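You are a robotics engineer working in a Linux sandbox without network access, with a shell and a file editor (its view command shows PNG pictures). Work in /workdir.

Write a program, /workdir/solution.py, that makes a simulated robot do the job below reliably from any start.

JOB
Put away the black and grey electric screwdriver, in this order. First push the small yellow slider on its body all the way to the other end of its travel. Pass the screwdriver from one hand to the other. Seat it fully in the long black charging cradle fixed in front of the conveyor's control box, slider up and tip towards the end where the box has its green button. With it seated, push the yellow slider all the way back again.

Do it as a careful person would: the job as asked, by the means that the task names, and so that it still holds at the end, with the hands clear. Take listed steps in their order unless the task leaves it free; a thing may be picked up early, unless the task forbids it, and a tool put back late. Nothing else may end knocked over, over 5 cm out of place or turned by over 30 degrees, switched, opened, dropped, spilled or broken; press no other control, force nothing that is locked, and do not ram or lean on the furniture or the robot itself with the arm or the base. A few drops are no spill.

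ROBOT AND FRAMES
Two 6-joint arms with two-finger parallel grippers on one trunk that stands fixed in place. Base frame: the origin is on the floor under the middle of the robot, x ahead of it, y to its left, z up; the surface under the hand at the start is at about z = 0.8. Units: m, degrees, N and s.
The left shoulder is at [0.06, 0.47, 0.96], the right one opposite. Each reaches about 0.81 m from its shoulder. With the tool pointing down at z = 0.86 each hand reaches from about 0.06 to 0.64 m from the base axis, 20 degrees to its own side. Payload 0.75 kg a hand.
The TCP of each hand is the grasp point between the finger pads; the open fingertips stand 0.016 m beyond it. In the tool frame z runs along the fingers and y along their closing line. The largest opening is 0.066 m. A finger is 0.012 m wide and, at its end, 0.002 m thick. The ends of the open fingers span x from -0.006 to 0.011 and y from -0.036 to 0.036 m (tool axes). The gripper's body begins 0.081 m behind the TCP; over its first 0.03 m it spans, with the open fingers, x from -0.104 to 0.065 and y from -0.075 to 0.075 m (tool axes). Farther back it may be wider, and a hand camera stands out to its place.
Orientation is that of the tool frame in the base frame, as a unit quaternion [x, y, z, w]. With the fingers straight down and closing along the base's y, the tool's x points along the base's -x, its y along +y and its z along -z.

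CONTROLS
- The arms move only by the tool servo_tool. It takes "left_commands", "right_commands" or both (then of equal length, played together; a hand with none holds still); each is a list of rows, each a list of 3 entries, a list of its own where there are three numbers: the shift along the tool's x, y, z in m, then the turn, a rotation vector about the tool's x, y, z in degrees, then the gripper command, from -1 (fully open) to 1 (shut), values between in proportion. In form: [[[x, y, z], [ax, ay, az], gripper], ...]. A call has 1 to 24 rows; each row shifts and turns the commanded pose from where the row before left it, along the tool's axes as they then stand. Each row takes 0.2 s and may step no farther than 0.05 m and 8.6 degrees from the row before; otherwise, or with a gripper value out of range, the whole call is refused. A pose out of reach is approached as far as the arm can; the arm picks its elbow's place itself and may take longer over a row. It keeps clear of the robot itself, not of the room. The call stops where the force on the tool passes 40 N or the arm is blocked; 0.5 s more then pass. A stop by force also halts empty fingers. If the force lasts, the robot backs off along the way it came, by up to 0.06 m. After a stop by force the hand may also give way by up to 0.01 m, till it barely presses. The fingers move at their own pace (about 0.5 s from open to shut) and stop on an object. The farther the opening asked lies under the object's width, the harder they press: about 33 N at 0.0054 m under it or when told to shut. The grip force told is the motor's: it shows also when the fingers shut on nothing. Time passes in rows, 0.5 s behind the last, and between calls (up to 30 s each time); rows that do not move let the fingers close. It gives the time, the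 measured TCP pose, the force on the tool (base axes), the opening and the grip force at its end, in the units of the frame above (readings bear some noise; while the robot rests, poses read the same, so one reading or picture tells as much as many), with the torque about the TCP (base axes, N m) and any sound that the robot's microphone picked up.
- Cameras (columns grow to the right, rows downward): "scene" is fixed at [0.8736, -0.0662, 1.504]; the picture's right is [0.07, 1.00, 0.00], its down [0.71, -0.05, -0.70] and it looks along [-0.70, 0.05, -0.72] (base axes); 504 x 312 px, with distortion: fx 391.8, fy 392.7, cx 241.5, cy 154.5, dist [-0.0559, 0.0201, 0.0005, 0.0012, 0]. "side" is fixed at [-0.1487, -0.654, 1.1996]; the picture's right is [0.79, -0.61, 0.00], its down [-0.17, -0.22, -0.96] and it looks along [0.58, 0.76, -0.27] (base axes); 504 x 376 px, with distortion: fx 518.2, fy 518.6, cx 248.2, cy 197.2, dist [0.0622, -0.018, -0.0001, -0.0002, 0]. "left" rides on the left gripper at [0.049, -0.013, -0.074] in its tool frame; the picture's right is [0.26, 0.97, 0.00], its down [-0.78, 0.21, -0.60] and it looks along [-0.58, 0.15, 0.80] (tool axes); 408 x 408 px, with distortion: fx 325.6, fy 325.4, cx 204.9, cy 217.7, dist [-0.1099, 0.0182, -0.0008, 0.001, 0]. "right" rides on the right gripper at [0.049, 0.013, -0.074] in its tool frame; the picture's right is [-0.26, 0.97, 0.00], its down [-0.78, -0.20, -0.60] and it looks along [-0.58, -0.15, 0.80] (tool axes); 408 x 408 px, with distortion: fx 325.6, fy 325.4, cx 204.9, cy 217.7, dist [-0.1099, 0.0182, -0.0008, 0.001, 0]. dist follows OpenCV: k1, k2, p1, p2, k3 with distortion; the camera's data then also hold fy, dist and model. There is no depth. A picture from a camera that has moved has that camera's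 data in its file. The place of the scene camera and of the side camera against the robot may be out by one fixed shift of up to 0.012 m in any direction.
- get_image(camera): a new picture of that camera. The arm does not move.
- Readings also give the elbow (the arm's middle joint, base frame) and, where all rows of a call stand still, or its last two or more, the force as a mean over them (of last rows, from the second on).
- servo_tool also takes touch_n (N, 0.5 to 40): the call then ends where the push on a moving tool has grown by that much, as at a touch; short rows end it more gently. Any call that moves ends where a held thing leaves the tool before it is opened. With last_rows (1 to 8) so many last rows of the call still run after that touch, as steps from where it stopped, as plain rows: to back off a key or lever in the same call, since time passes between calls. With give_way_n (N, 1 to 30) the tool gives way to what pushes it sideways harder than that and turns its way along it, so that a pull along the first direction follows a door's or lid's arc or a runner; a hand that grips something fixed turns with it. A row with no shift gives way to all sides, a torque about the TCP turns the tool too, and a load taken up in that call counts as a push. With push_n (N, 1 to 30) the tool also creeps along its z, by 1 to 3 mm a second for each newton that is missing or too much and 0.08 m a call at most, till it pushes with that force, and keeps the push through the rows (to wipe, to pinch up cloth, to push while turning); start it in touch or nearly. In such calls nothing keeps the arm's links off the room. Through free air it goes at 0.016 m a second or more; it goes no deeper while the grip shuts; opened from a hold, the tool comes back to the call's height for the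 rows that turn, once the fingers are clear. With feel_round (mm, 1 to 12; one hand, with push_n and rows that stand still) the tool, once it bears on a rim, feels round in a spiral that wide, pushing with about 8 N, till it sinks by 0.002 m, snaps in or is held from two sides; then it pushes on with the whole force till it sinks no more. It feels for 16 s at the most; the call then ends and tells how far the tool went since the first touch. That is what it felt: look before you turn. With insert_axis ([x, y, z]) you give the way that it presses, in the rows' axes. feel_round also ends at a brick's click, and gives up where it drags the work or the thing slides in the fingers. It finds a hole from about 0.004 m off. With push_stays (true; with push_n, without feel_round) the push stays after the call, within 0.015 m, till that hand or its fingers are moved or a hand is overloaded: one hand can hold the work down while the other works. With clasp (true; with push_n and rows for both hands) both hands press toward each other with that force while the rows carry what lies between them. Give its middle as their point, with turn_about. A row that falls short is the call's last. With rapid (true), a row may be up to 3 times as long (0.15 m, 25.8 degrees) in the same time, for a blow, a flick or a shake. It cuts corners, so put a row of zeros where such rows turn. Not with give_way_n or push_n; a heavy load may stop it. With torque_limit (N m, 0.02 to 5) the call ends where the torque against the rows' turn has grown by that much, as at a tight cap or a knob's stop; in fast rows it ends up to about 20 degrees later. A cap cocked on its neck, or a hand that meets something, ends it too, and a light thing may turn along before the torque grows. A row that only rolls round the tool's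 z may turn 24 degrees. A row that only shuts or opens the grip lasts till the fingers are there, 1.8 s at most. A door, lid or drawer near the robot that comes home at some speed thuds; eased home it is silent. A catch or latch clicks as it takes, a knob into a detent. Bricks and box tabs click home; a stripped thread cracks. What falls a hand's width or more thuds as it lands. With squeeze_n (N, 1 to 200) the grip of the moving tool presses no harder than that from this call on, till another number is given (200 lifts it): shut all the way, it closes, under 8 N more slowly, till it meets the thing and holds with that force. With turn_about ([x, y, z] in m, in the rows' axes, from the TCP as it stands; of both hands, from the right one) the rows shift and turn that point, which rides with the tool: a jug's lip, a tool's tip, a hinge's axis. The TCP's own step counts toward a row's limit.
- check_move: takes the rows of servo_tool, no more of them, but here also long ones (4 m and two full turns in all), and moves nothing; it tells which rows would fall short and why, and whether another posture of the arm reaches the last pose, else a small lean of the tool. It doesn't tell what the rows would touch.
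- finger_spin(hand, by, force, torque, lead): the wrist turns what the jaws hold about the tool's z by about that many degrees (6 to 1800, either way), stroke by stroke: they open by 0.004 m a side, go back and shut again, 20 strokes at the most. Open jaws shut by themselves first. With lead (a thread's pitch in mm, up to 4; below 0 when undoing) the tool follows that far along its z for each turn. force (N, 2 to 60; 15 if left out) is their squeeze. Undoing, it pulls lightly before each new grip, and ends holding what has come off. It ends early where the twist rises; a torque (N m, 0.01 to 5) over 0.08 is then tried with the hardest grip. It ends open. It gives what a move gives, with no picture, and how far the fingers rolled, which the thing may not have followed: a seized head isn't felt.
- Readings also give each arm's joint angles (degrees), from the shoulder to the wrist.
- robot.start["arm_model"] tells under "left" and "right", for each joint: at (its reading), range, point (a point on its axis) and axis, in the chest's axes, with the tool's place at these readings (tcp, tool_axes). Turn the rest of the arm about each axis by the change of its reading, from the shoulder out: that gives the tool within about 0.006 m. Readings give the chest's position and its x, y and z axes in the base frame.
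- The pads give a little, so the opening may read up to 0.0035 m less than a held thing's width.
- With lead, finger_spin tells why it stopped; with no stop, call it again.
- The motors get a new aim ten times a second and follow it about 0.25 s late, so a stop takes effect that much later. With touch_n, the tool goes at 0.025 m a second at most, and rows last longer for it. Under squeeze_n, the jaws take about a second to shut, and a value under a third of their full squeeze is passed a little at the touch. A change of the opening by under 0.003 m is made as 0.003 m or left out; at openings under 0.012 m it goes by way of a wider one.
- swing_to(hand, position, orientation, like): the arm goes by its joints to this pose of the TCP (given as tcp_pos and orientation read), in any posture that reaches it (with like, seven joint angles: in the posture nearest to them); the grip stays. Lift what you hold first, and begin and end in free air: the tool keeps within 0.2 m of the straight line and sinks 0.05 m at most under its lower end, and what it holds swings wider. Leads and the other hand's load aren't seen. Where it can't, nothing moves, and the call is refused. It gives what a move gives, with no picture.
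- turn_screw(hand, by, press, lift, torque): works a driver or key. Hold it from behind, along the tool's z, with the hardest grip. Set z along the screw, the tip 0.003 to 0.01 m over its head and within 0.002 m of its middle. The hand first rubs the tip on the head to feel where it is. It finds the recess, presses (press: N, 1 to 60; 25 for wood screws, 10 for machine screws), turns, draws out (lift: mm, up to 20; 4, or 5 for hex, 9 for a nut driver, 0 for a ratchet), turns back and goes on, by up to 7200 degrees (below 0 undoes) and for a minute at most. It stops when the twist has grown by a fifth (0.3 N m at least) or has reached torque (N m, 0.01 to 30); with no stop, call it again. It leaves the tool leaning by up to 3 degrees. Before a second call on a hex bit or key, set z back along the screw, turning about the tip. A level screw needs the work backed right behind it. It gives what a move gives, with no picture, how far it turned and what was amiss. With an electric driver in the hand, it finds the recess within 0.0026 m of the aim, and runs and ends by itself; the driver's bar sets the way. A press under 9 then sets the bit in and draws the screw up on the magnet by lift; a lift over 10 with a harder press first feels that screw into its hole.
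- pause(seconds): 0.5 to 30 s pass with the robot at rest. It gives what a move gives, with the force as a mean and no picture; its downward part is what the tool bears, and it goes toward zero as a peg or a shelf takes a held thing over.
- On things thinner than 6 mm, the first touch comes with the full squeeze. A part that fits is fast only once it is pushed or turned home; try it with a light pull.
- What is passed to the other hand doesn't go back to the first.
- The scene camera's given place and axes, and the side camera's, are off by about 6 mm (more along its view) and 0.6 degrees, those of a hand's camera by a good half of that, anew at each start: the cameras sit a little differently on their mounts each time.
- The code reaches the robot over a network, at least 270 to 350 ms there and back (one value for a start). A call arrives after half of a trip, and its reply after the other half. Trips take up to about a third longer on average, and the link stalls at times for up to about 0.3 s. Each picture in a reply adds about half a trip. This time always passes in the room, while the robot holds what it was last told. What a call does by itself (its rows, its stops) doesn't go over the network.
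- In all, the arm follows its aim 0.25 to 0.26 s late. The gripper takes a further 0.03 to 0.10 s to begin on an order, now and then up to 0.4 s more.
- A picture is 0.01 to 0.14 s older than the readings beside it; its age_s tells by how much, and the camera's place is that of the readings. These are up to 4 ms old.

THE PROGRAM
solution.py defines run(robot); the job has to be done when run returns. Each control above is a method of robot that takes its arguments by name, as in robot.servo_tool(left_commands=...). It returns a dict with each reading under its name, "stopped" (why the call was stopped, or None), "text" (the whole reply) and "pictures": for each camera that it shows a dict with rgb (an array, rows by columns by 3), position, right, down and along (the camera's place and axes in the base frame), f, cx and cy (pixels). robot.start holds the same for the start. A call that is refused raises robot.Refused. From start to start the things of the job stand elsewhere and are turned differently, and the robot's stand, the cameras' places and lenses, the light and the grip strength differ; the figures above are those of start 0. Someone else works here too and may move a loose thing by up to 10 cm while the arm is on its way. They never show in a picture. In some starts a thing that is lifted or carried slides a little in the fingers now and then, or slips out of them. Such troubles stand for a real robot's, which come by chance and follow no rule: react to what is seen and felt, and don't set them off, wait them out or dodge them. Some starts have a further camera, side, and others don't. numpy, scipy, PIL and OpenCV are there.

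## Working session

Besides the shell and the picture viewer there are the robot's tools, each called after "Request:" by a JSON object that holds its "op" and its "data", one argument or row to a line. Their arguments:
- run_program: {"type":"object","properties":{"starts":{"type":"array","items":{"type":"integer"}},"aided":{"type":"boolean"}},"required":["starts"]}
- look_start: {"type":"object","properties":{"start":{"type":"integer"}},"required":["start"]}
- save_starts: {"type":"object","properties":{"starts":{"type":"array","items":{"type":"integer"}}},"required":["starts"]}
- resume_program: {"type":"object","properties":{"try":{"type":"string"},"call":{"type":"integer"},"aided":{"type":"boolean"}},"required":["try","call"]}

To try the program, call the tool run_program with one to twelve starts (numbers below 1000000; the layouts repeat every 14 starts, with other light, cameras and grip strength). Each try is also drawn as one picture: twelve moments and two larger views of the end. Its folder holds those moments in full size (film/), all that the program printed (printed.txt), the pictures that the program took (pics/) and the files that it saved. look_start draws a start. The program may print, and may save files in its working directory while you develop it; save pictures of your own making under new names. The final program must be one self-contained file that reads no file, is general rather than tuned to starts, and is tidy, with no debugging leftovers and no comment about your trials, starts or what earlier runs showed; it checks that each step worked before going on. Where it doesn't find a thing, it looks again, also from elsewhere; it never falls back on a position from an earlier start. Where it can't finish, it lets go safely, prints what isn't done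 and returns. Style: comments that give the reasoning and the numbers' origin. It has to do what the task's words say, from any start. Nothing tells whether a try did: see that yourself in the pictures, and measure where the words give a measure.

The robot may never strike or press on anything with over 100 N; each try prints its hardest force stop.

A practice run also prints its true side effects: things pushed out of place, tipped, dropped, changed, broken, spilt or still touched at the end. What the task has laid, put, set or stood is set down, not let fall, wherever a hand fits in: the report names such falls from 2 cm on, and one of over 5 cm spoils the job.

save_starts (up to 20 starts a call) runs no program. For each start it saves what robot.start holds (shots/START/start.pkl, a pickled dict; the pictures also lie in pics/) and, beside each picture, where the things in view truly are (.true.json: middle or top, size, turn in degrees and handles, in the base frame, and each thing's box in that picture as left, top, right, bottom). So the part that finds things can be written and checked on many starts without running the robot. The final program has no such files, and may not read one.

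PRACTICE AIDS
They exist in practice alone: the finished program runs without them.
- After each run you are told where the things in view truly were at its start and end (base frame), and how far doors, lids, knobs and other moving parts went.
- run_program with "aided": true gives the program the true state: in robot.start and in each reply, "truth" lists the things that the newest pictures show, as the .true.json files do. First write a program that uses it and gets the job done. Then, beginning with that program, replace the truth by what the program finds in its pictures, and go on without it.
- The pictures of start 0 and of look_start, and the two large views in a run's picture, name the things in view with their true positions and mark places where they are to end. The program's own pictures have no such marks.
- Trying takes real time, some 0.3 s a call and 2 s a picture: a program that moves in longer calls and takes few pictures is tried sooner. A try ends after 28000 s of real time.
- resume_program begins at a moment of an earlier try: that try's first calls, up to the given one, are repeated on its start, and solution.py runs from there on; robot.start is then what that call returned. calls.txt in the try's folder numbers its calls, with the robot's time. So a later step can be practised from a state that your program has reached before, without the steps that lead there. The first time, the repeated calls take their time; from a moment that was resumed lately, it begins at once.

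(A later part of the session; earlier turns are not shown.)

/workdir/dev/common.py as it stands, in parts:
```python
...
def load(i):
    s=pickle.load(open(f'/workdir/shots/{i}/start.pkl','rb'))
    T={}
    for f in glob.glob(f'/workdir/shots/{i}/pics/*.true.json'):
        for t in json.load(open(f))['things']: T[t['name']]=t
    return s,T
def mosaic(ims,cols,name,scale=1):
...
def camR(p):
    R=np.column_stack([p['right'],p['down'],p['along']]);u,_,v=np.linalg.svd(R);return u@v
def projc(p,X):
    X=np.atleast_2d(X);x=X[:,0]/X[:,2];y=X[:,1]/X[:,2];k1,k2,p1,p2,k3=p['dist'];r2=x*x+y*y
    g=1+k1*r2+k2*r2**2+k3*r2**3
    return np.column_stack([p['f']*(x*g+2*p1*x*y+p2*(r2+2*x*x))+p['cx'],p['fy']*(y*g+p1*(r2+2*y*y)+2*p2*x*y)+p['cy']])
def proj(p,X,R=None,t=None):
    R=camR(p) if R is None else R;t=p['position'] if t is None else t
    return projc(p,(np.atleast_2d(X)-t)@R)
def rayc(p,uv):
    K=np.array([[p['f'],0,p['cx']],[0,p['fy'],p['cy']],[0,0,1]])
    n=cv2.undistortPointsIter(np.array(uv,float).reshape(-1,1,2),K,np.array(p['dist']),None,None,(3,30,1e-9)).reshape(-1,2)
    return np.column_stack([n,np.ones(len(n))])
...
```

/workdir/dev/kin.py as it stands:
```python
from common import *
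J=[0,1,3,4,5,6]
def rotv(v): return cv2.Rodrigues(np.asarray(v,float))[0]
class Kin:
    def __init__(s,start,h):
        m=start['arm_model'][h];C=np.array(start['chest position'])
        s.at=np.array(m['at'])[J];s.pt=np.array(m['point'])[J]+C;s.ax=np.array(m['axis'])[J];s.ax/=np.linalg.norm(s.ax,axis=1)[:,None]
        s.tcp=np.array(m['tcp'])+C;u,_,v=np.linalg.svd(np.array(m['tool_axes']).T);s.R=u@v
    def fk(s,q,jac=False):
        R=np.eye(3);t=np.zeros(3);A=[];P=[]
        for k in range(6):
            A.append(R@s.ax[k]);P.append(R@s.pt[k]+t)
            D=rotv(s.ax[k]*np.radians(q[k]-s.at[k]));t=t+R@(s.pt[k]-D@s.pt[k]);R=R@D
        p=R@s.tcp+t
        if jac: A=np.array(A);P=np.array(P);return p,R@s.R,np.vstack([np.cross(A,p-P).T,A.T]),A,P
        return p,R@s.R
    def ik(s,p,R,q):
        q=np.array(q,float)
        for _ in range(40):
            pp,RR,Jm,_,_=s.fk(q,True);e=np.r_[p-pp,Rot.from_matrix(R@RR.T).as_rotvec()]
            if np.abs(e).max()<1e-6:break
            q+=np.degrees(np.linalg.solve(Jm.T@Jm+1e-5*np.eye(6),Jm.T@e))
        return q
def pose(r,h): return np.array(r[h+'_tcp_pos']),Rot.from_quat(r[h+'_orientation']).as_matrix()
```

```bash
cd /workdir/dev; python3 -c "
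from kin import *
ims=[]
for h in ('left','right'):
  TT=[];RR=[]
  for i in range(20):
    s,T=load(i);p=s['pictures'][h];tp=np.array(s[h+'_tcp_pos']);R=Kin(s,h).R
    TT.append(R.T@(p['position']-tp));RR.append(R.T@camR(p))
    if i in(1,2,8) and h=='right' or i==3 and h=='left':
      for sg in(-1,1):
        uv=proj(p,tp+np.array([[-.006,.033*sg,.016],[.006,.033*sg,.016],[0,.033*sg,0]])@R.T);c=np.round(uv[:2].mean(0)).astype(int)-[55,45]
        im=cv2.resize(((p['rgb'][c[1]:c[1]+110,c[0]:c[0]+110]/255.)**.6*255).astype(np.uint8),None,fx=3,fy=3,interpolation=cv2.INTER_CUBIC)
        for x in uv: cv2.circle(im,tuple(((x-c+.5)*3).astype(int)),2,(255,0,0),-1)
        ims.append(im)
    if i<4: print(p['cx'],p['cy'],p['dist'],s[h+'_width'])
  print(np.mean(TT,0),np.std(TT,0),np.mean(RR,0).T.ravel(),np.std(RR,0).max())
mosaic(ims,4,'a.png')
"
```

```text
204.9 217.7 [-0.1099  0.0182 -0.0008  0.001   0.    ] 0.0659
204.9 217.7 [-0.1099  0.0182 -0.0008  0.001   0.    ] 0.066
204.9 217.7 [-0.1099  0.0182 -0.0008  0.001   0.    ] 0.0661
204.9 217.7 [-0.1099  0.0182 -0.0008  0.001   0.    ] 0.066
[ 0.0486 -0.0129 -0.0744] [0.0003 0.0003 0.0002] [ 0.256   0.9667  0.0001 -0.7755  0.2054 -0.597  -0.5771  0.1527  0.8023] 0.0009675268764463909
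204.9 217.7 [-0.1099  0.0182 -0.0008  0.001   0.    ] 0.0659
204.9 217.7 [-0.1099  0.0182 -0.0008  0.001   0.    ] 0.066
204.9 217.7 [-0.1099  0.0182 -0.0008  0.001   0.    ] 0.0661
204.9 217.7 [-0.1099  0.0182 -0.0008  0.001   0.    ] 0.066
[ 0.0486  0.0128 -0.0734] [0.0009 0.0007 0.0004] [-0.2561  0.9667 -0.0001 -0.7755 -0.2055 -0.597  -0.5771 -0.1528  0.8023] 0.001001133478299876
```

View /workdir/view/a.png

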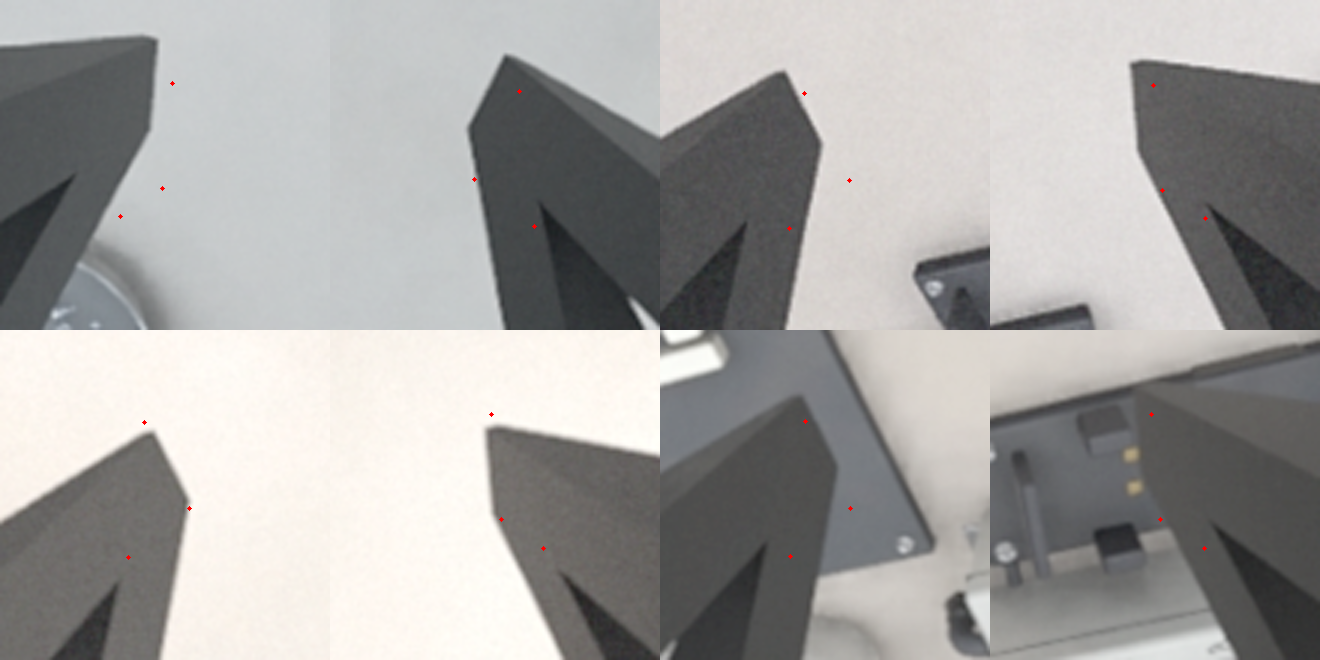

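```bash
cd /workdir/dev; cat > fing.py <<'E'
from kin import *
from scipy.ndimage import map_coordinates, gaussian_filter1d
from scipy.sparse import lil_matrix
def edges(ch,uv,n,reach):
    t=np.arange(-reach-2,reach+2.01,.5);P=uv[:,None]+n[:,None]*t[:,None]
    v=map_coordinates(ch,[P[...,1],P[...,0]],order=1,mode='nearest');g=gaussian_filter1d(v,2,axis=1,order=1)[:,3:-3]*2;t=t[3:-3]
    k=np.clip(g.argmax(1),1,len(t)-2);i=np.arange(len(k));a,b,c=g[i,k-1],g[i,k],g[i,k+1]
    o=t[k]+.5*np.clip(.5*(a-c)/np.minimum(a-2*b+c,-1e-9),-1,1)
    return o,b
def pts(G,w):
    xa,xb,ya,xc,yc,yb,xd,yd,xe=G;P=[];D=[]
    for sg in(-1,1):
        f=lambda x,y,z:np.array([x,sg*(w/2+y),z])
        for a,b,n in((f(xa,ya,.016),f(xb,ya,.016),6),(f(xa,ya,.016),f(xc,yc,-.02),14),(f(xe,yb,.016),f(xd,yd,-.004),10)):
            for t in np.linspace(.15,.85,n): P.append(a+(b-a)*t);D.append((b-a)/np.linalg.norm(b-a))
    return np.array(P),np.array(D)
V=[]
for i in range(20):
    s,T=load(i)
    for h,sg in(('left',-1),('right',1)):
        p=s['pictures'][h];R=np.array([[-.256*sg,.9667,0],[-.7755,-.2054*sg,-.597],[-.5771,-.1528*sg,.8023]]).T
        V.append(dict(p=p,R=R,t=np.array([.0486,.0129*sg,-.074]),g=cv2.GaussianBlur(p['rgb'].astype(np.float32).mean(2),(0,0),.7)))
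def pr(v,c,P): return proj(v['p'],P,rotv(c[3:])@v['R'],v['t']+c[:3])
G=np.array([-.003,.0065,0,-.011,0,.0015,.011,.008,.0065]);C=np.zeros((40,6))
def normals(v,c):
    P,D=pts(G,.066);uv=pr(v,c,P);d=pr(v,c,P+D*1e-4)-uv;d/=np.linalg.norm(d,axis=1)[:,None];n=d[:,::-1]*[1,-1]
    ctr=np.repeat(pr(v,c,np.array([[0,-.034,0],[0,.034,0]])),30,0);n*=np.sign(((uv-ctr)*n).sum(1))[:,None];return uv,n
for k,v in enumerate(V):
    uv,n=normals(v,C[k]);best=[]
    lg=np.log(v['g']+10)
    for dx in np.arange(-.008,.008,.0007):
        for dy in np.arange(-.008,.008,.0007):
            u=pr(v,np.array([dx,dy,0,0,0,0]),pts(G,.066)[0] if not best else P0);P0=pts(G,.066)[0] if not best else P0
            f=lambda x:map_coordinates(lg,x.T[::-1],order=1,mode='nearest');best.append((np.minimum(f(u+4*n)-f(u-4*n),.8).sum(),dx,dy))
    C[k,:2]=max(best)[1:]
for reach in(14,8,4,3):
    for k,v in enumerate(V):
        uv,n=normals(v,C[k]);o,b=edges(v['g'],uv,n,reach);v['e']=uv+n*o[:,None];v['n']=n;v['w']=(b>8)*(v['e'].min(1)>3)*(v['e'].max(1)<404)
    def res(x):
        P=pts(x[:9],.066)[0];c=x[9:].reshape(-1,6)
        return np.concatenate([np.r_[((pr(v,c[k],P)-v['e'])*v['n']).sum(1)*v['w']/.4,c[k,:3]/.0025,c[k,3:]/.005] for k,v in enumerate(V)]+[x[[2,4]]/.0005])
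    S=lil_matrix((40*66+2,249));S[:,:9]=1
    for k in range(40): S[k*66:k*66+66,9+6*k:15+6*k]=1
    f=least_squares(res,np.r_[G,C.ravel()],x_scale=.001,loss='soft_l1',max_nfev=15,diff_step=None);G=f.x[:9];C=f.x[9:].reshape(-1,6)
    print(G*1000,np.median(abs(f.fun)),C.mean(0)*1000,C.std(0)*1000)
print(np.round(C[:12]*1000,1));print(C[::2].mean(0)*1000,C[1::2].mean(0)*1000,abs(C).max(0)*1000)
E
time python3 fing.py
```

```text
[ -3.525    6.6744  -0.0678 -14.9983   2.6584   2.3278  10.5675   9.9952   6.1892] 0.4029121655243939 [-1.5972  0.1906  0.2054  0.0393  0.0171 -0.0418] [2.8667 1.9939 2.5472 0.1806 0.0981 0.2806]
[ -2.8909   8.8106  -0.1637 -15.4396   3.2371   2.8071  10.8366  10.9752   6.6144] 0.18381767884560257 [-1.2438  0.1984  0.3393  0.1348  0.004  -0.8132] [3.0283 1.9947 3.5276 2.6346 0.853  4.4702]
[ -1.6053   7.1402  -0.2437 -13.8128   3.0016   2.3371  12.4227   9.9619   8.008 ] 0.15486428330310842 [-0.0921  0.2601  0.5732  0.1135 -0.1463  0.17  ] [2.9119 2.0381 3.5693 4.6323 3.2578 8.4331]
[ -1.541    5.5824  -0.2481 -13.7646   3.0007   2.1299  12.4794   9.8769   8.1049] 0.14655829669654738 [-0.0955  0.283   0.5078  0.1334  0.3847  0.3847] [2.9485 2.0415 3.5891 5.1897 3.8282 8.7843]
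[[-1.7  0.8  6.6  4.2 -1.2 -1.4]
 [-0.9 -0.9 -0.4  1.1  1.6  1.8]
 [-2.9  0.5  3.5 -4.4 -3.3  1. ]
 [ 0.8  1.3 -0.6  1.8 -3.1 -4.1]
 [-0.8 -1.2  3.9  2.3 -0.4 -2.3]
 [ 4.8  1.4 -0.7  2.1  2.5 -0.7]
 [-0.8  1.9 -2.   1.7 -1.  -5.9]
 [ 0.1 -2.8  1.7  3.3 -0.3 -2.5]
 [ 1.1  1.8 -5.3  5.  -2.   1.5]
 [ 2.9 -1.4 -6.  -0.2 -2.  -1.5]
 [-4.   1.4 -0.5  1.2 -1.  -4.7]
 [-5.2 -2.   6.2  0.7 -4.1 -2.1]]
[-0.3557  0.725   1.2117  1.127  -0.5058 -2.071 ] [ 0.1647 -0.159  -0.1961 -0.8602  1.2753  2.8405] [ 8.0961  6.2155  9.365  24.9871 10.4114 40.3985]
real	0m45.080s
user	0m54.024s
sys	0m0.386s
```

```bash
cd /workdir/dev
python3 -c "
from kin import *
ims=[]
for f in sorted(glob.glob('../runs/003*/log.pkl')):
  s,L=pickle.load(open(f,'rb'));P=[e['pics'] for e in L if e['pics']]
  ims+=[P[0]['left']['rgb'][:340,110:300]]
  for h in ('left','right'):
    K=Kin(s,h);print(np.array([pose(e['r'],h)[1].T@(e['pics'][h]['position']-pose(e['r'],h)[0]) for e in L if e['pics']]).mean(0))
s,L=pickle.load(open('../runs/002_start0/log.pkl','rb'))
P=[e[2]['pictures'][e[1]]['rgb'] for e in L if e[0]=='pic' and e[1]=='left']
ims+=[np.rot90(P[3][50:240,:340],-1)]
mosaic(ims,4,'a.png',2.2)
"
```

```text
[ 0.0488 -0.0132 -0.0744]
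[ 0.049   0.0121 -0.0737]
[ 0.049  -0.0128 -0.0744]
[ 0.0492  0.0137 -0.0736]
[ 0.0484 -0.013  -0.0743]
[ 0.0484  0.0123 -0.0735]
```

View /workdir/view/a.png

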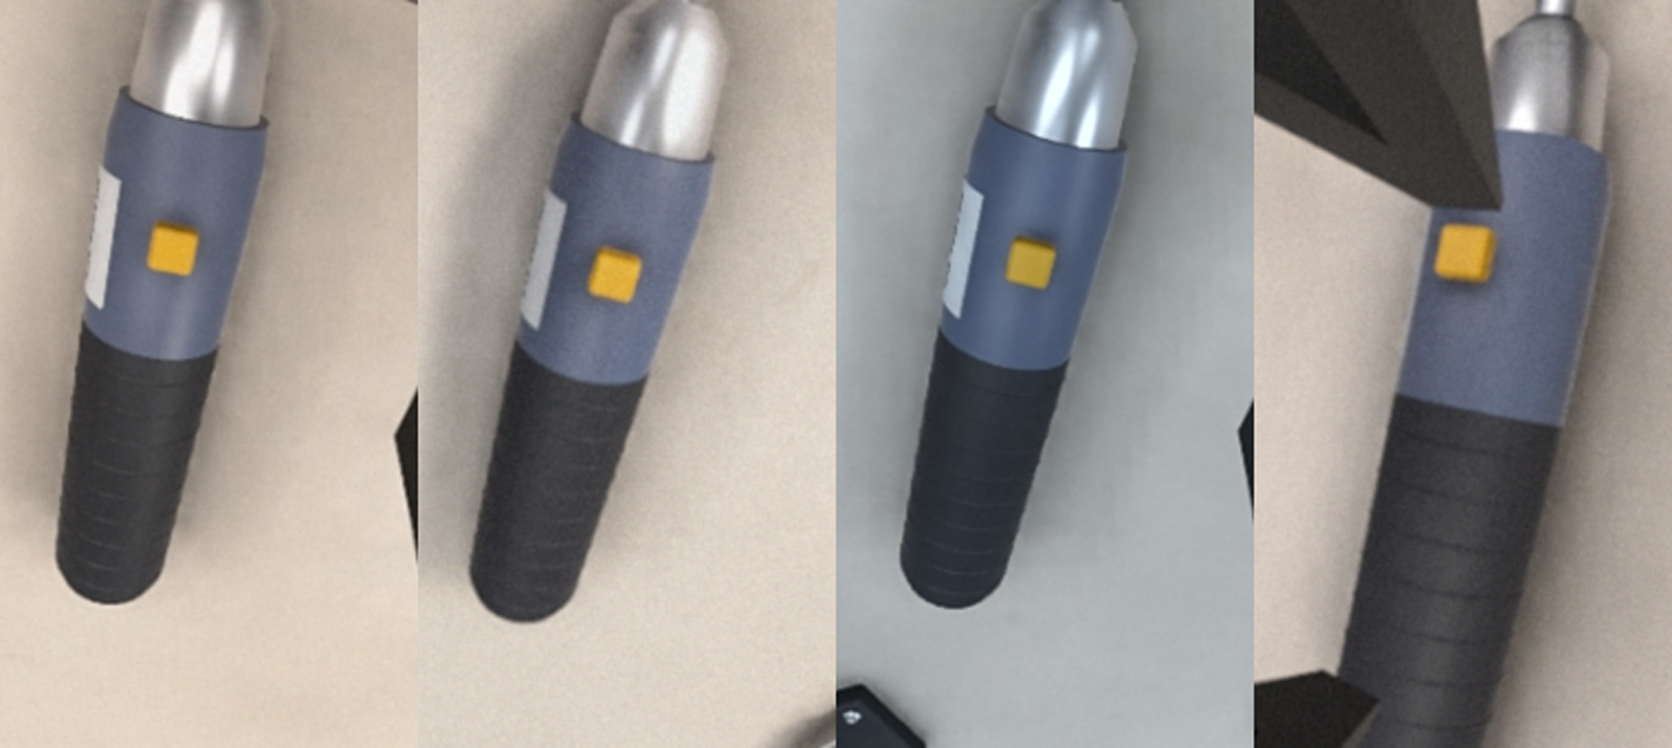

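```bash
mkdir -p /workdir/dev/src; cd /workdir/dev; cat > geo1.py <<'E'
# geometry calibration of driver by multi-view edge fit
from kin import *
from scipy.ndimage import map_coordinates, gaussian_filter1d
N=48;PH=np.arange(N)*2*np.pi/N
names='rh re uc ur ut uf rf sl sw sh'.split()
G=np.array([.0187,.016,-.087,.002,.048,.060,.0165,.004,.004,.025])
def ring(u,r): return np.column_stack([np.full(N,u),r*np.sin(PH),r*np.cos(PH)])
def cloud(G):
    rh,re,uc,ur,ut,uf,rf,sl,sw,sh=G
    box=[[.037+a*sl,b*sw,c] for a in(-1,1) for b in(-1,1) for c in(.0188,sh)]
    return np.vstack([ring(-.092,re),ring(uc,rh),ring(ur,rh),ring(ur,.019),ring(ut,.019),ring(uf,rf),box])
def hull_samples(X,idx,step):
    n=(X[idx,:2]/X[idx,2:]*325).astype(np.float32);h=cv2.convexHull(n,returnPoints=False)[:,0];h=np.r_[h,h[0]]
    L=np.r_[0,np.cumsum(np.linalg.norm(np.diff(n[h],axis=0),axis=1))];s=np.arange(0,L[-1],step);k=np.searchsorted(L,s,'right')-1
    return idx[h[k]],idx[h[k+1]],(s-L[k])/(L[k+1]-L[k])
def samples(v):
    C=cloud(G);X=C@v['R'].T+v['t'];eye=-v['R'].T@v['t'];out=[]
    a,b,t=hull_samples(X,np.arange(3*N),4);m=~((a>=2*N)&(b>=2*N));out.append((a[m],b[m],t[m],0))
    a,b,t=hull_samples(X,np.arange(3*N,6*N),4);P=C[a]+(C[b]-C[a])*t[:,None];m=(a//N!=b//N)&~((P[:,1]>0)&(P[:,0]<.05));out.append((a[m],b[m],t[m],1))
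    for r,k in((3,2),(5,3)):
        a=np.arange(N);nn=np.column_stack([0*PH,np.sin(PH),np.cos(PH)]);d=eye-C[r*N+a];m=(nn*d).sum(1)/np.linalg.norm(d,axis=1)>.3
        aa,bb=r*N+a[m],r*N+(a[m]+1)%N;out.append((aa,bb,np.zeros(m.sum()),k))
    a,b,t=hull_samples(X,np.arange(6*N,6*N+8),2.5);m=(t>.15)&(t<.85);out.append((a[m],b[m],t[m],4))
    return [np.concatenate([o[i] for o in out]) for i in range(3)]+[np.concatenate([np.full(len(o[0]),o[3]) for o in out])]
W=np.array([[.33,.33,.33],[1,0,0],[-.3,0,1],[1,0,-1],[-.5,-.3,.8]])
def measure(v,reach):
    a,b,t,k=samples(v);C=cloud(G);P=C[a]+(C[b]-C[a])*t[:,None];f=lambda P:projc(v['p'],P@v['R'].T+v['t']);uv=f(P)
    d=f(P+(C[b]-C[a])*1e-3)-uv;d/=np.linalg.norm(d,axis=1)[:,None];n=d[:,::-1]*[1,-1]
    m=(k==2)|(k==3);n[m]*=np.sign(((f(P+[1e-3,0,0])-uv)*n).sum(1))[m,None]
    s=np.arange(-reach-2,reach+2.01,.5);Q=(uv[:,None]+n[:,None]*s[:,None]).astype(np.float32)
    val=(cv2.remap(v['im'],Q[...,0],Q[...,1],cv2.INTER_LINEAR,borderMode=cv2.BORDER_REPLICATE)*W[k][:,None]).sum(2)
    g=gaussian_filter1d(val,2,axis=1,order=1)[:,3:-3]*2;s=s[3:-3];j=np.clip(g.argmax(1),1,len(s)-2);i=np.arange(len(j));x,y,z=g[i,j-1],g[i,j],g[i,j+1]
    o=s[j]+.5*np.clip(.5*(x-z)/np.minimum(x-2*y+z,-1e-9),-1,1);e=uv+n*o[:,None]
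    ok=(y>3)&(uv.min(1)>3)&(uv.max(1)<404)&((P[:,2]>-.012))
    ok&=v['free'][np.clip(uv[:,1],0,407).astype(int),np.clip(uv[:,0],0,407).astype(int)]
    v['m']=[q[ok] for q in(a,b,t,k,e,n)]
def resid(v,c,G):
    a,b,t,k,e,n=v['m'];C=cloud(G);P=C[a]+(C[b]-C[a])*t[:,None]
    return ((projc(v['p'],(P@rotv(c[3:]).T+c[:3])@v['R'].T+v['t'])-e)*n).sum(1)
def apply(v,c): v['t']=v['t']+v['R']@c[:3];v['R']=v['R']@rotv(c[3:])
V=[]
for f in ['../runs/002_start0/log.pkl']+sorted(glob.glob('../runs/003*/log.pkl')):
    s,L=pickle.load(open(f,'rb'));d=[t for t in s['truth'] if t['name']=='electric screwdriver'][0]
    P=[(e[2]['pictures']['left'],L[i-1][4]) for i,e in enumerate(L) if e[0]=='pic' and e[1]=='left'] if '002' in f else [(e['pics']['left'],e['r']) for e in L if e['pics']]
    fm=np.max([p['rgb'].mean(2) for p,_ in P]+[s['pictures']['left']['rgb'].mean(2)],0)<110;fm[:,125:280]=0;free=cv2.dilate(fm.astype(np.uint8),np.ones((13,13)))==0
    Rw=Rot.from_euler('z',d['yaw']+180,degrees=True).as_matrix()
    for p,r in P:
        R=camR(p).T@Rw;t=camR(p).T@(d['centre']-p['position']);im=cv2.GaussianBlur(p['rgb'].astype(np.float32),(0,0),.7)
        ys,xs=np.nonzero(im[...,0]-im[...,2]>90);ray=rayc(p,[xs.mean(),ys.mean()])[0];c=R@[.037,0,.022]+t
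        D=rotv(np.cross(c/np.linalg.norm(c),ray/np.linalg.norm(ray)));V.append(dict(p=p,R=D@R,t=D@t,im=im,free=free,f=f,r=r,Rw=Rw,c=d['centre'],s=s))
for reach in(12,8,5,4,3,3):
    for v in V:
        measure(v,reach);apply(v,least_squares(lambda c:resid(v,c,G),np.zeros(6),loss='cauchy',f_scale=reach/4,x_scale=.01).x)
    if reach==12: continue
    U=V[:7]+V[7::7]
    for v in U: measure(v,reach)
    G0=G.copy()
    f=least_squares(lambda x:np.concatenate([resid(v,x[10+6*i:16+6*i],x[:10]) for i,v in enumerate(U)]+[(x[:10]-G0)/.003]),np.r_[G,np.zeros(6*len(U))],loss='cauchy',f_scale=reach/5,x_scale=.01,max_nfev=12)
    G=f.x[:10];print(dict(zip(names,np.round(G*1000,2).tolist())),np.median(abs(f.fun)))
    for i,v in enumerate(U): apply(v,f.x[10+6*i:16+6*i])
ims=[]
for v in U[:8]:
    im=v['p']['rgb'].copy();r=resid(v,np.zeros(6),G)
    for e,x in zip(v['m'][4],r): cv2.circle(im,tuple(np.round(e).astype(int)),1,(0,255,0) if abs(x)<.8 else (255,0,0),-1)
    ims.append(im)
mosaic(ims,4,'a.png')
for v in V[:21]:
    Rc=v['Rw']@v['R'].T;print(np.round(Rot.from_matrix(Rc@camR(v['p']).T).as_rotvec(degrees=True),1),np.round((camR(v['p']).T@(v['c']+v['Rw']@[.037,0,.022]-v['p']['position'])-v['t']-v['R']@[.037,0,.022])*1000,1))
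E
time python3 geo1.py
```

```text
Traceback (most recent call last):
  File "/workdir/dev/geo1.py", line 53, in <module>
    measure(v,reach);apply(v,least_squares(lambda c:resid(v,c,G),np.zeros(6),loss='cauchy',f_scale=reach/4,x_scale=.01).x)
    ~~~~~~~^^^^^^^^^
  File "/workdir/dev/geo1.py", line 31, in measure
    val=(cv2.remap(v['im'],Q[...,0],Q[...,1],cv2.INTER_LINEAR,borderMode=cv2.BORDER_REPLICATE)*W[k][:,None]).sum(2)
         ~~~~~~~~~^^^^^^^^^^^^^^^^^^^^^^^^^^^^^^^^^^^^^^^^^^^^^^^^^^^^^^^^^^^^^^^^^^^^^^^^^^^^
cv2.error: OpenCV(4.12.0) /io/opencv/modules/imgproc/src/imgwarp.cpp:1713: error: (-215:Assertion failed) dst.cols < SHRT_MAX && dst.rows < SHRT_MAX && src.cols < SHRT_MAX && src.rows < SHRT_MAX in function 'remap'


real	0m4.082s
user	0m3.675s
sys	0m0.565s
```

View /workdir/view/a.png

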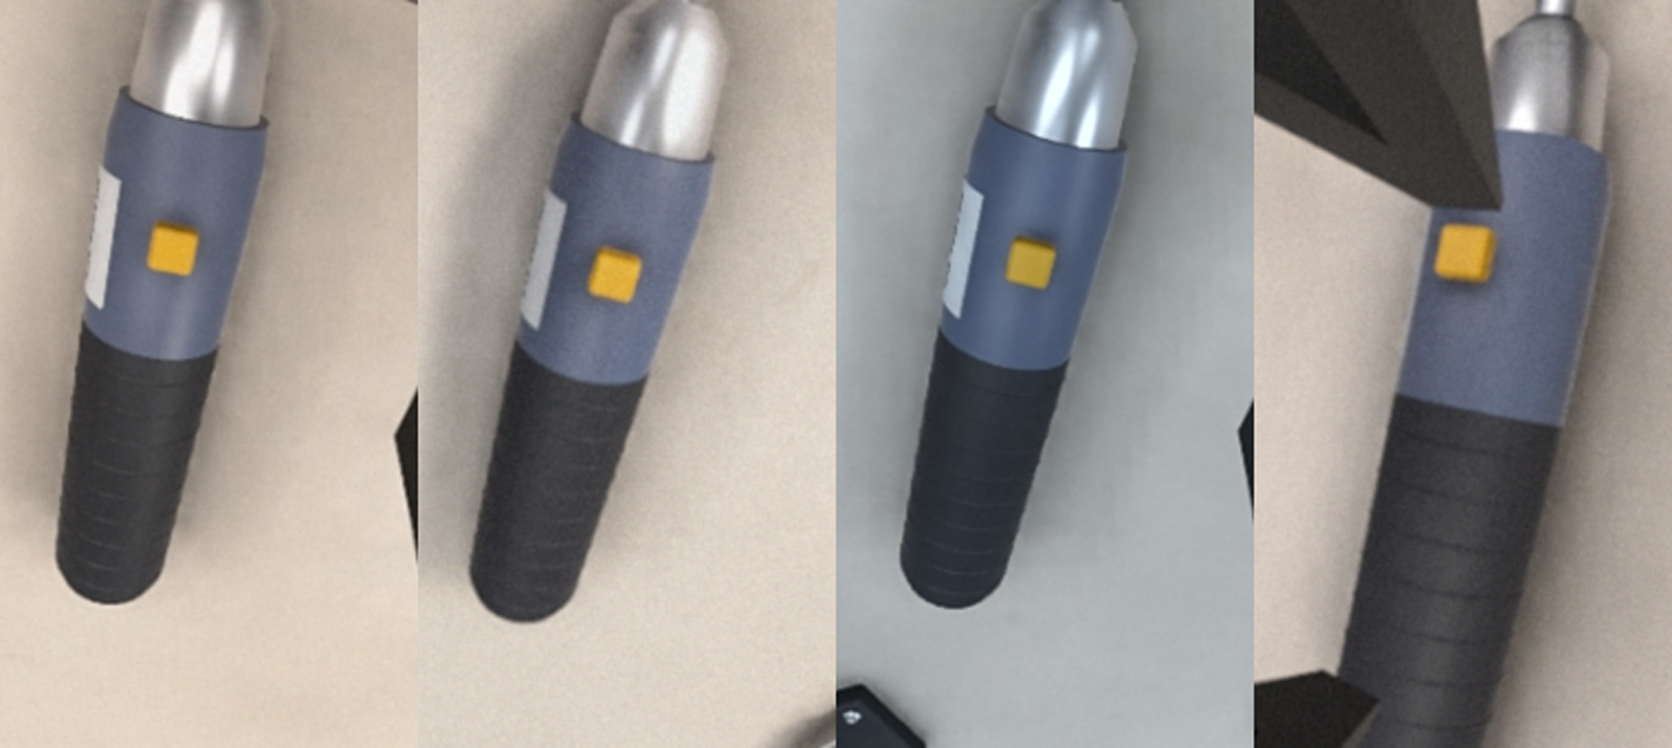

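```bash
cd /workdir/dev; sed -i 's/least_squares(lambda c:resid(v,c,G),/least_squares(lambda c:np.r_[resid(v,c,G),c[:3]\/.004,c[3:]\/.05],/; s/np.concatenate(\[resid(v,x\[10+6\*i:16+6\*i\],x\[:10\]) for i,v in enumerate(U)\]+/np.concatenate([resid(v,x[10+6*i:16+6*i],x[:10]) for i,v in enumerate(U)]+[x[10:]\/.05]+/' geo1.py; sed -i 's/ys,xs=np.nonzero(im\[...,0\]-im\[...,2\]>90)/ys,xs=np.nonzero(im[...,0]-im[...,2]>80)/' geo1.py; time python3 geo1.py 2>&1 | tail -30
```

```text
{'rh': 19.04, 're': 15.49, 'uc': -84.53, 'ur': 6.08, 'ut': 53.17, 'uf': 63.91, 'rf': 17.58, 'sl': 4.37, 'sw': 4.59, 'sh': 24.81} 0.2668716980506196
{'rh': 19.23, 're': 17.46, 'uc': -86.56, 'ur': 6.07, 'ut': 54.32, 'uf': 64.15, 'rf': 17.47, 'sl': 4.64, 'sw': 4.83, 'sh': 24.3} 0.18606007509998798
{'rh': 19.27, 're': 17.49, 'uc': -86.55, 'ur': 6.04, 'ut': 54.91, 'uf': 64.2, 'rf': 17.44, 'sl': 4.66, 'sw': 4.85, 'sh': 24.28} 0.1805319330715126
{'rh': 19.28, 're': 17.54, 'uc': -86.62, 'ur': 6.04, 'ut': 54.92, 'uf': 64.18, 'rf': 17.4, 'sl': 4.67, 'sw': 4.86, 'sh': 24.25} 0.17089705345522088
{'rh': 19.28, 're': 17.5, 'uc': -86.56, 'ur': 6.05, 'ut': 54.91, 'uf': 64.18, 'rf': 17.4, 'sl': 4.67, 'sw': 4.85, 'sh': 24.26} 0.1693745999976832
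[-0.7  0.2 -1.7] [-6.9 -2.6  1.4]
[-0.9 -0.7 -1.7] [-6.4 -6.7  0.8]
[-1.  -0.8 -1.7] [-4.9 -6.2  2. ]
[-1.7  0.6 -2.5] [-1.9  0.1  4.8]
[-3.2 -2.6 -0.8] [-0.9 -1.6  1.5]
[-0.5 -0.4 -1.9] [ 4.  -1.9  5.2]
[-0.3 -0.8 -1.8] [ 2.3 -4.5  5.5]
[-17.1  12.4 -10.9] [-41.4 -39.8   8.7]
[-14.1   8.7  -5.6] [-35.1 -34.5  -1.3]
[ -7.1   2.7 -11.7] [-12.3 -23.7   3.9]
[-9.2  3.9 -2.8] [-26.5 -28.5  -0.2]
[-18.7  11.5  -5.1] [-41.6 -48.   -8.9]
[-17.3  14.3  -7.2] [-34.7 -57.6  -5.1]
[-20.7  12.3  -1.5] [-51.4 -56.6   1.7]
[-9.1  6.7 -3. ] [-18.1 -36.5   1.5]
[-14.    7.9  -6.5] [-41.3 -33.1   1.3]
[-19.8  17.9  -3.9] [-42.3 -59.9  -7.2]
[-19.4  15.   -7.7] [-41.9 -39.2   0.3]
[-15.2  10.   -4.4] [-37.7 -45.1  -1.2]
[-13.1  10.5  -2.5] [-28.2 -40.9  -5.9]
[32.5 -0.9 -3.1] [-6.5  6.  -6.1]
real	0m15.258s
user	0m18.997s
sys	0m0.269s
```

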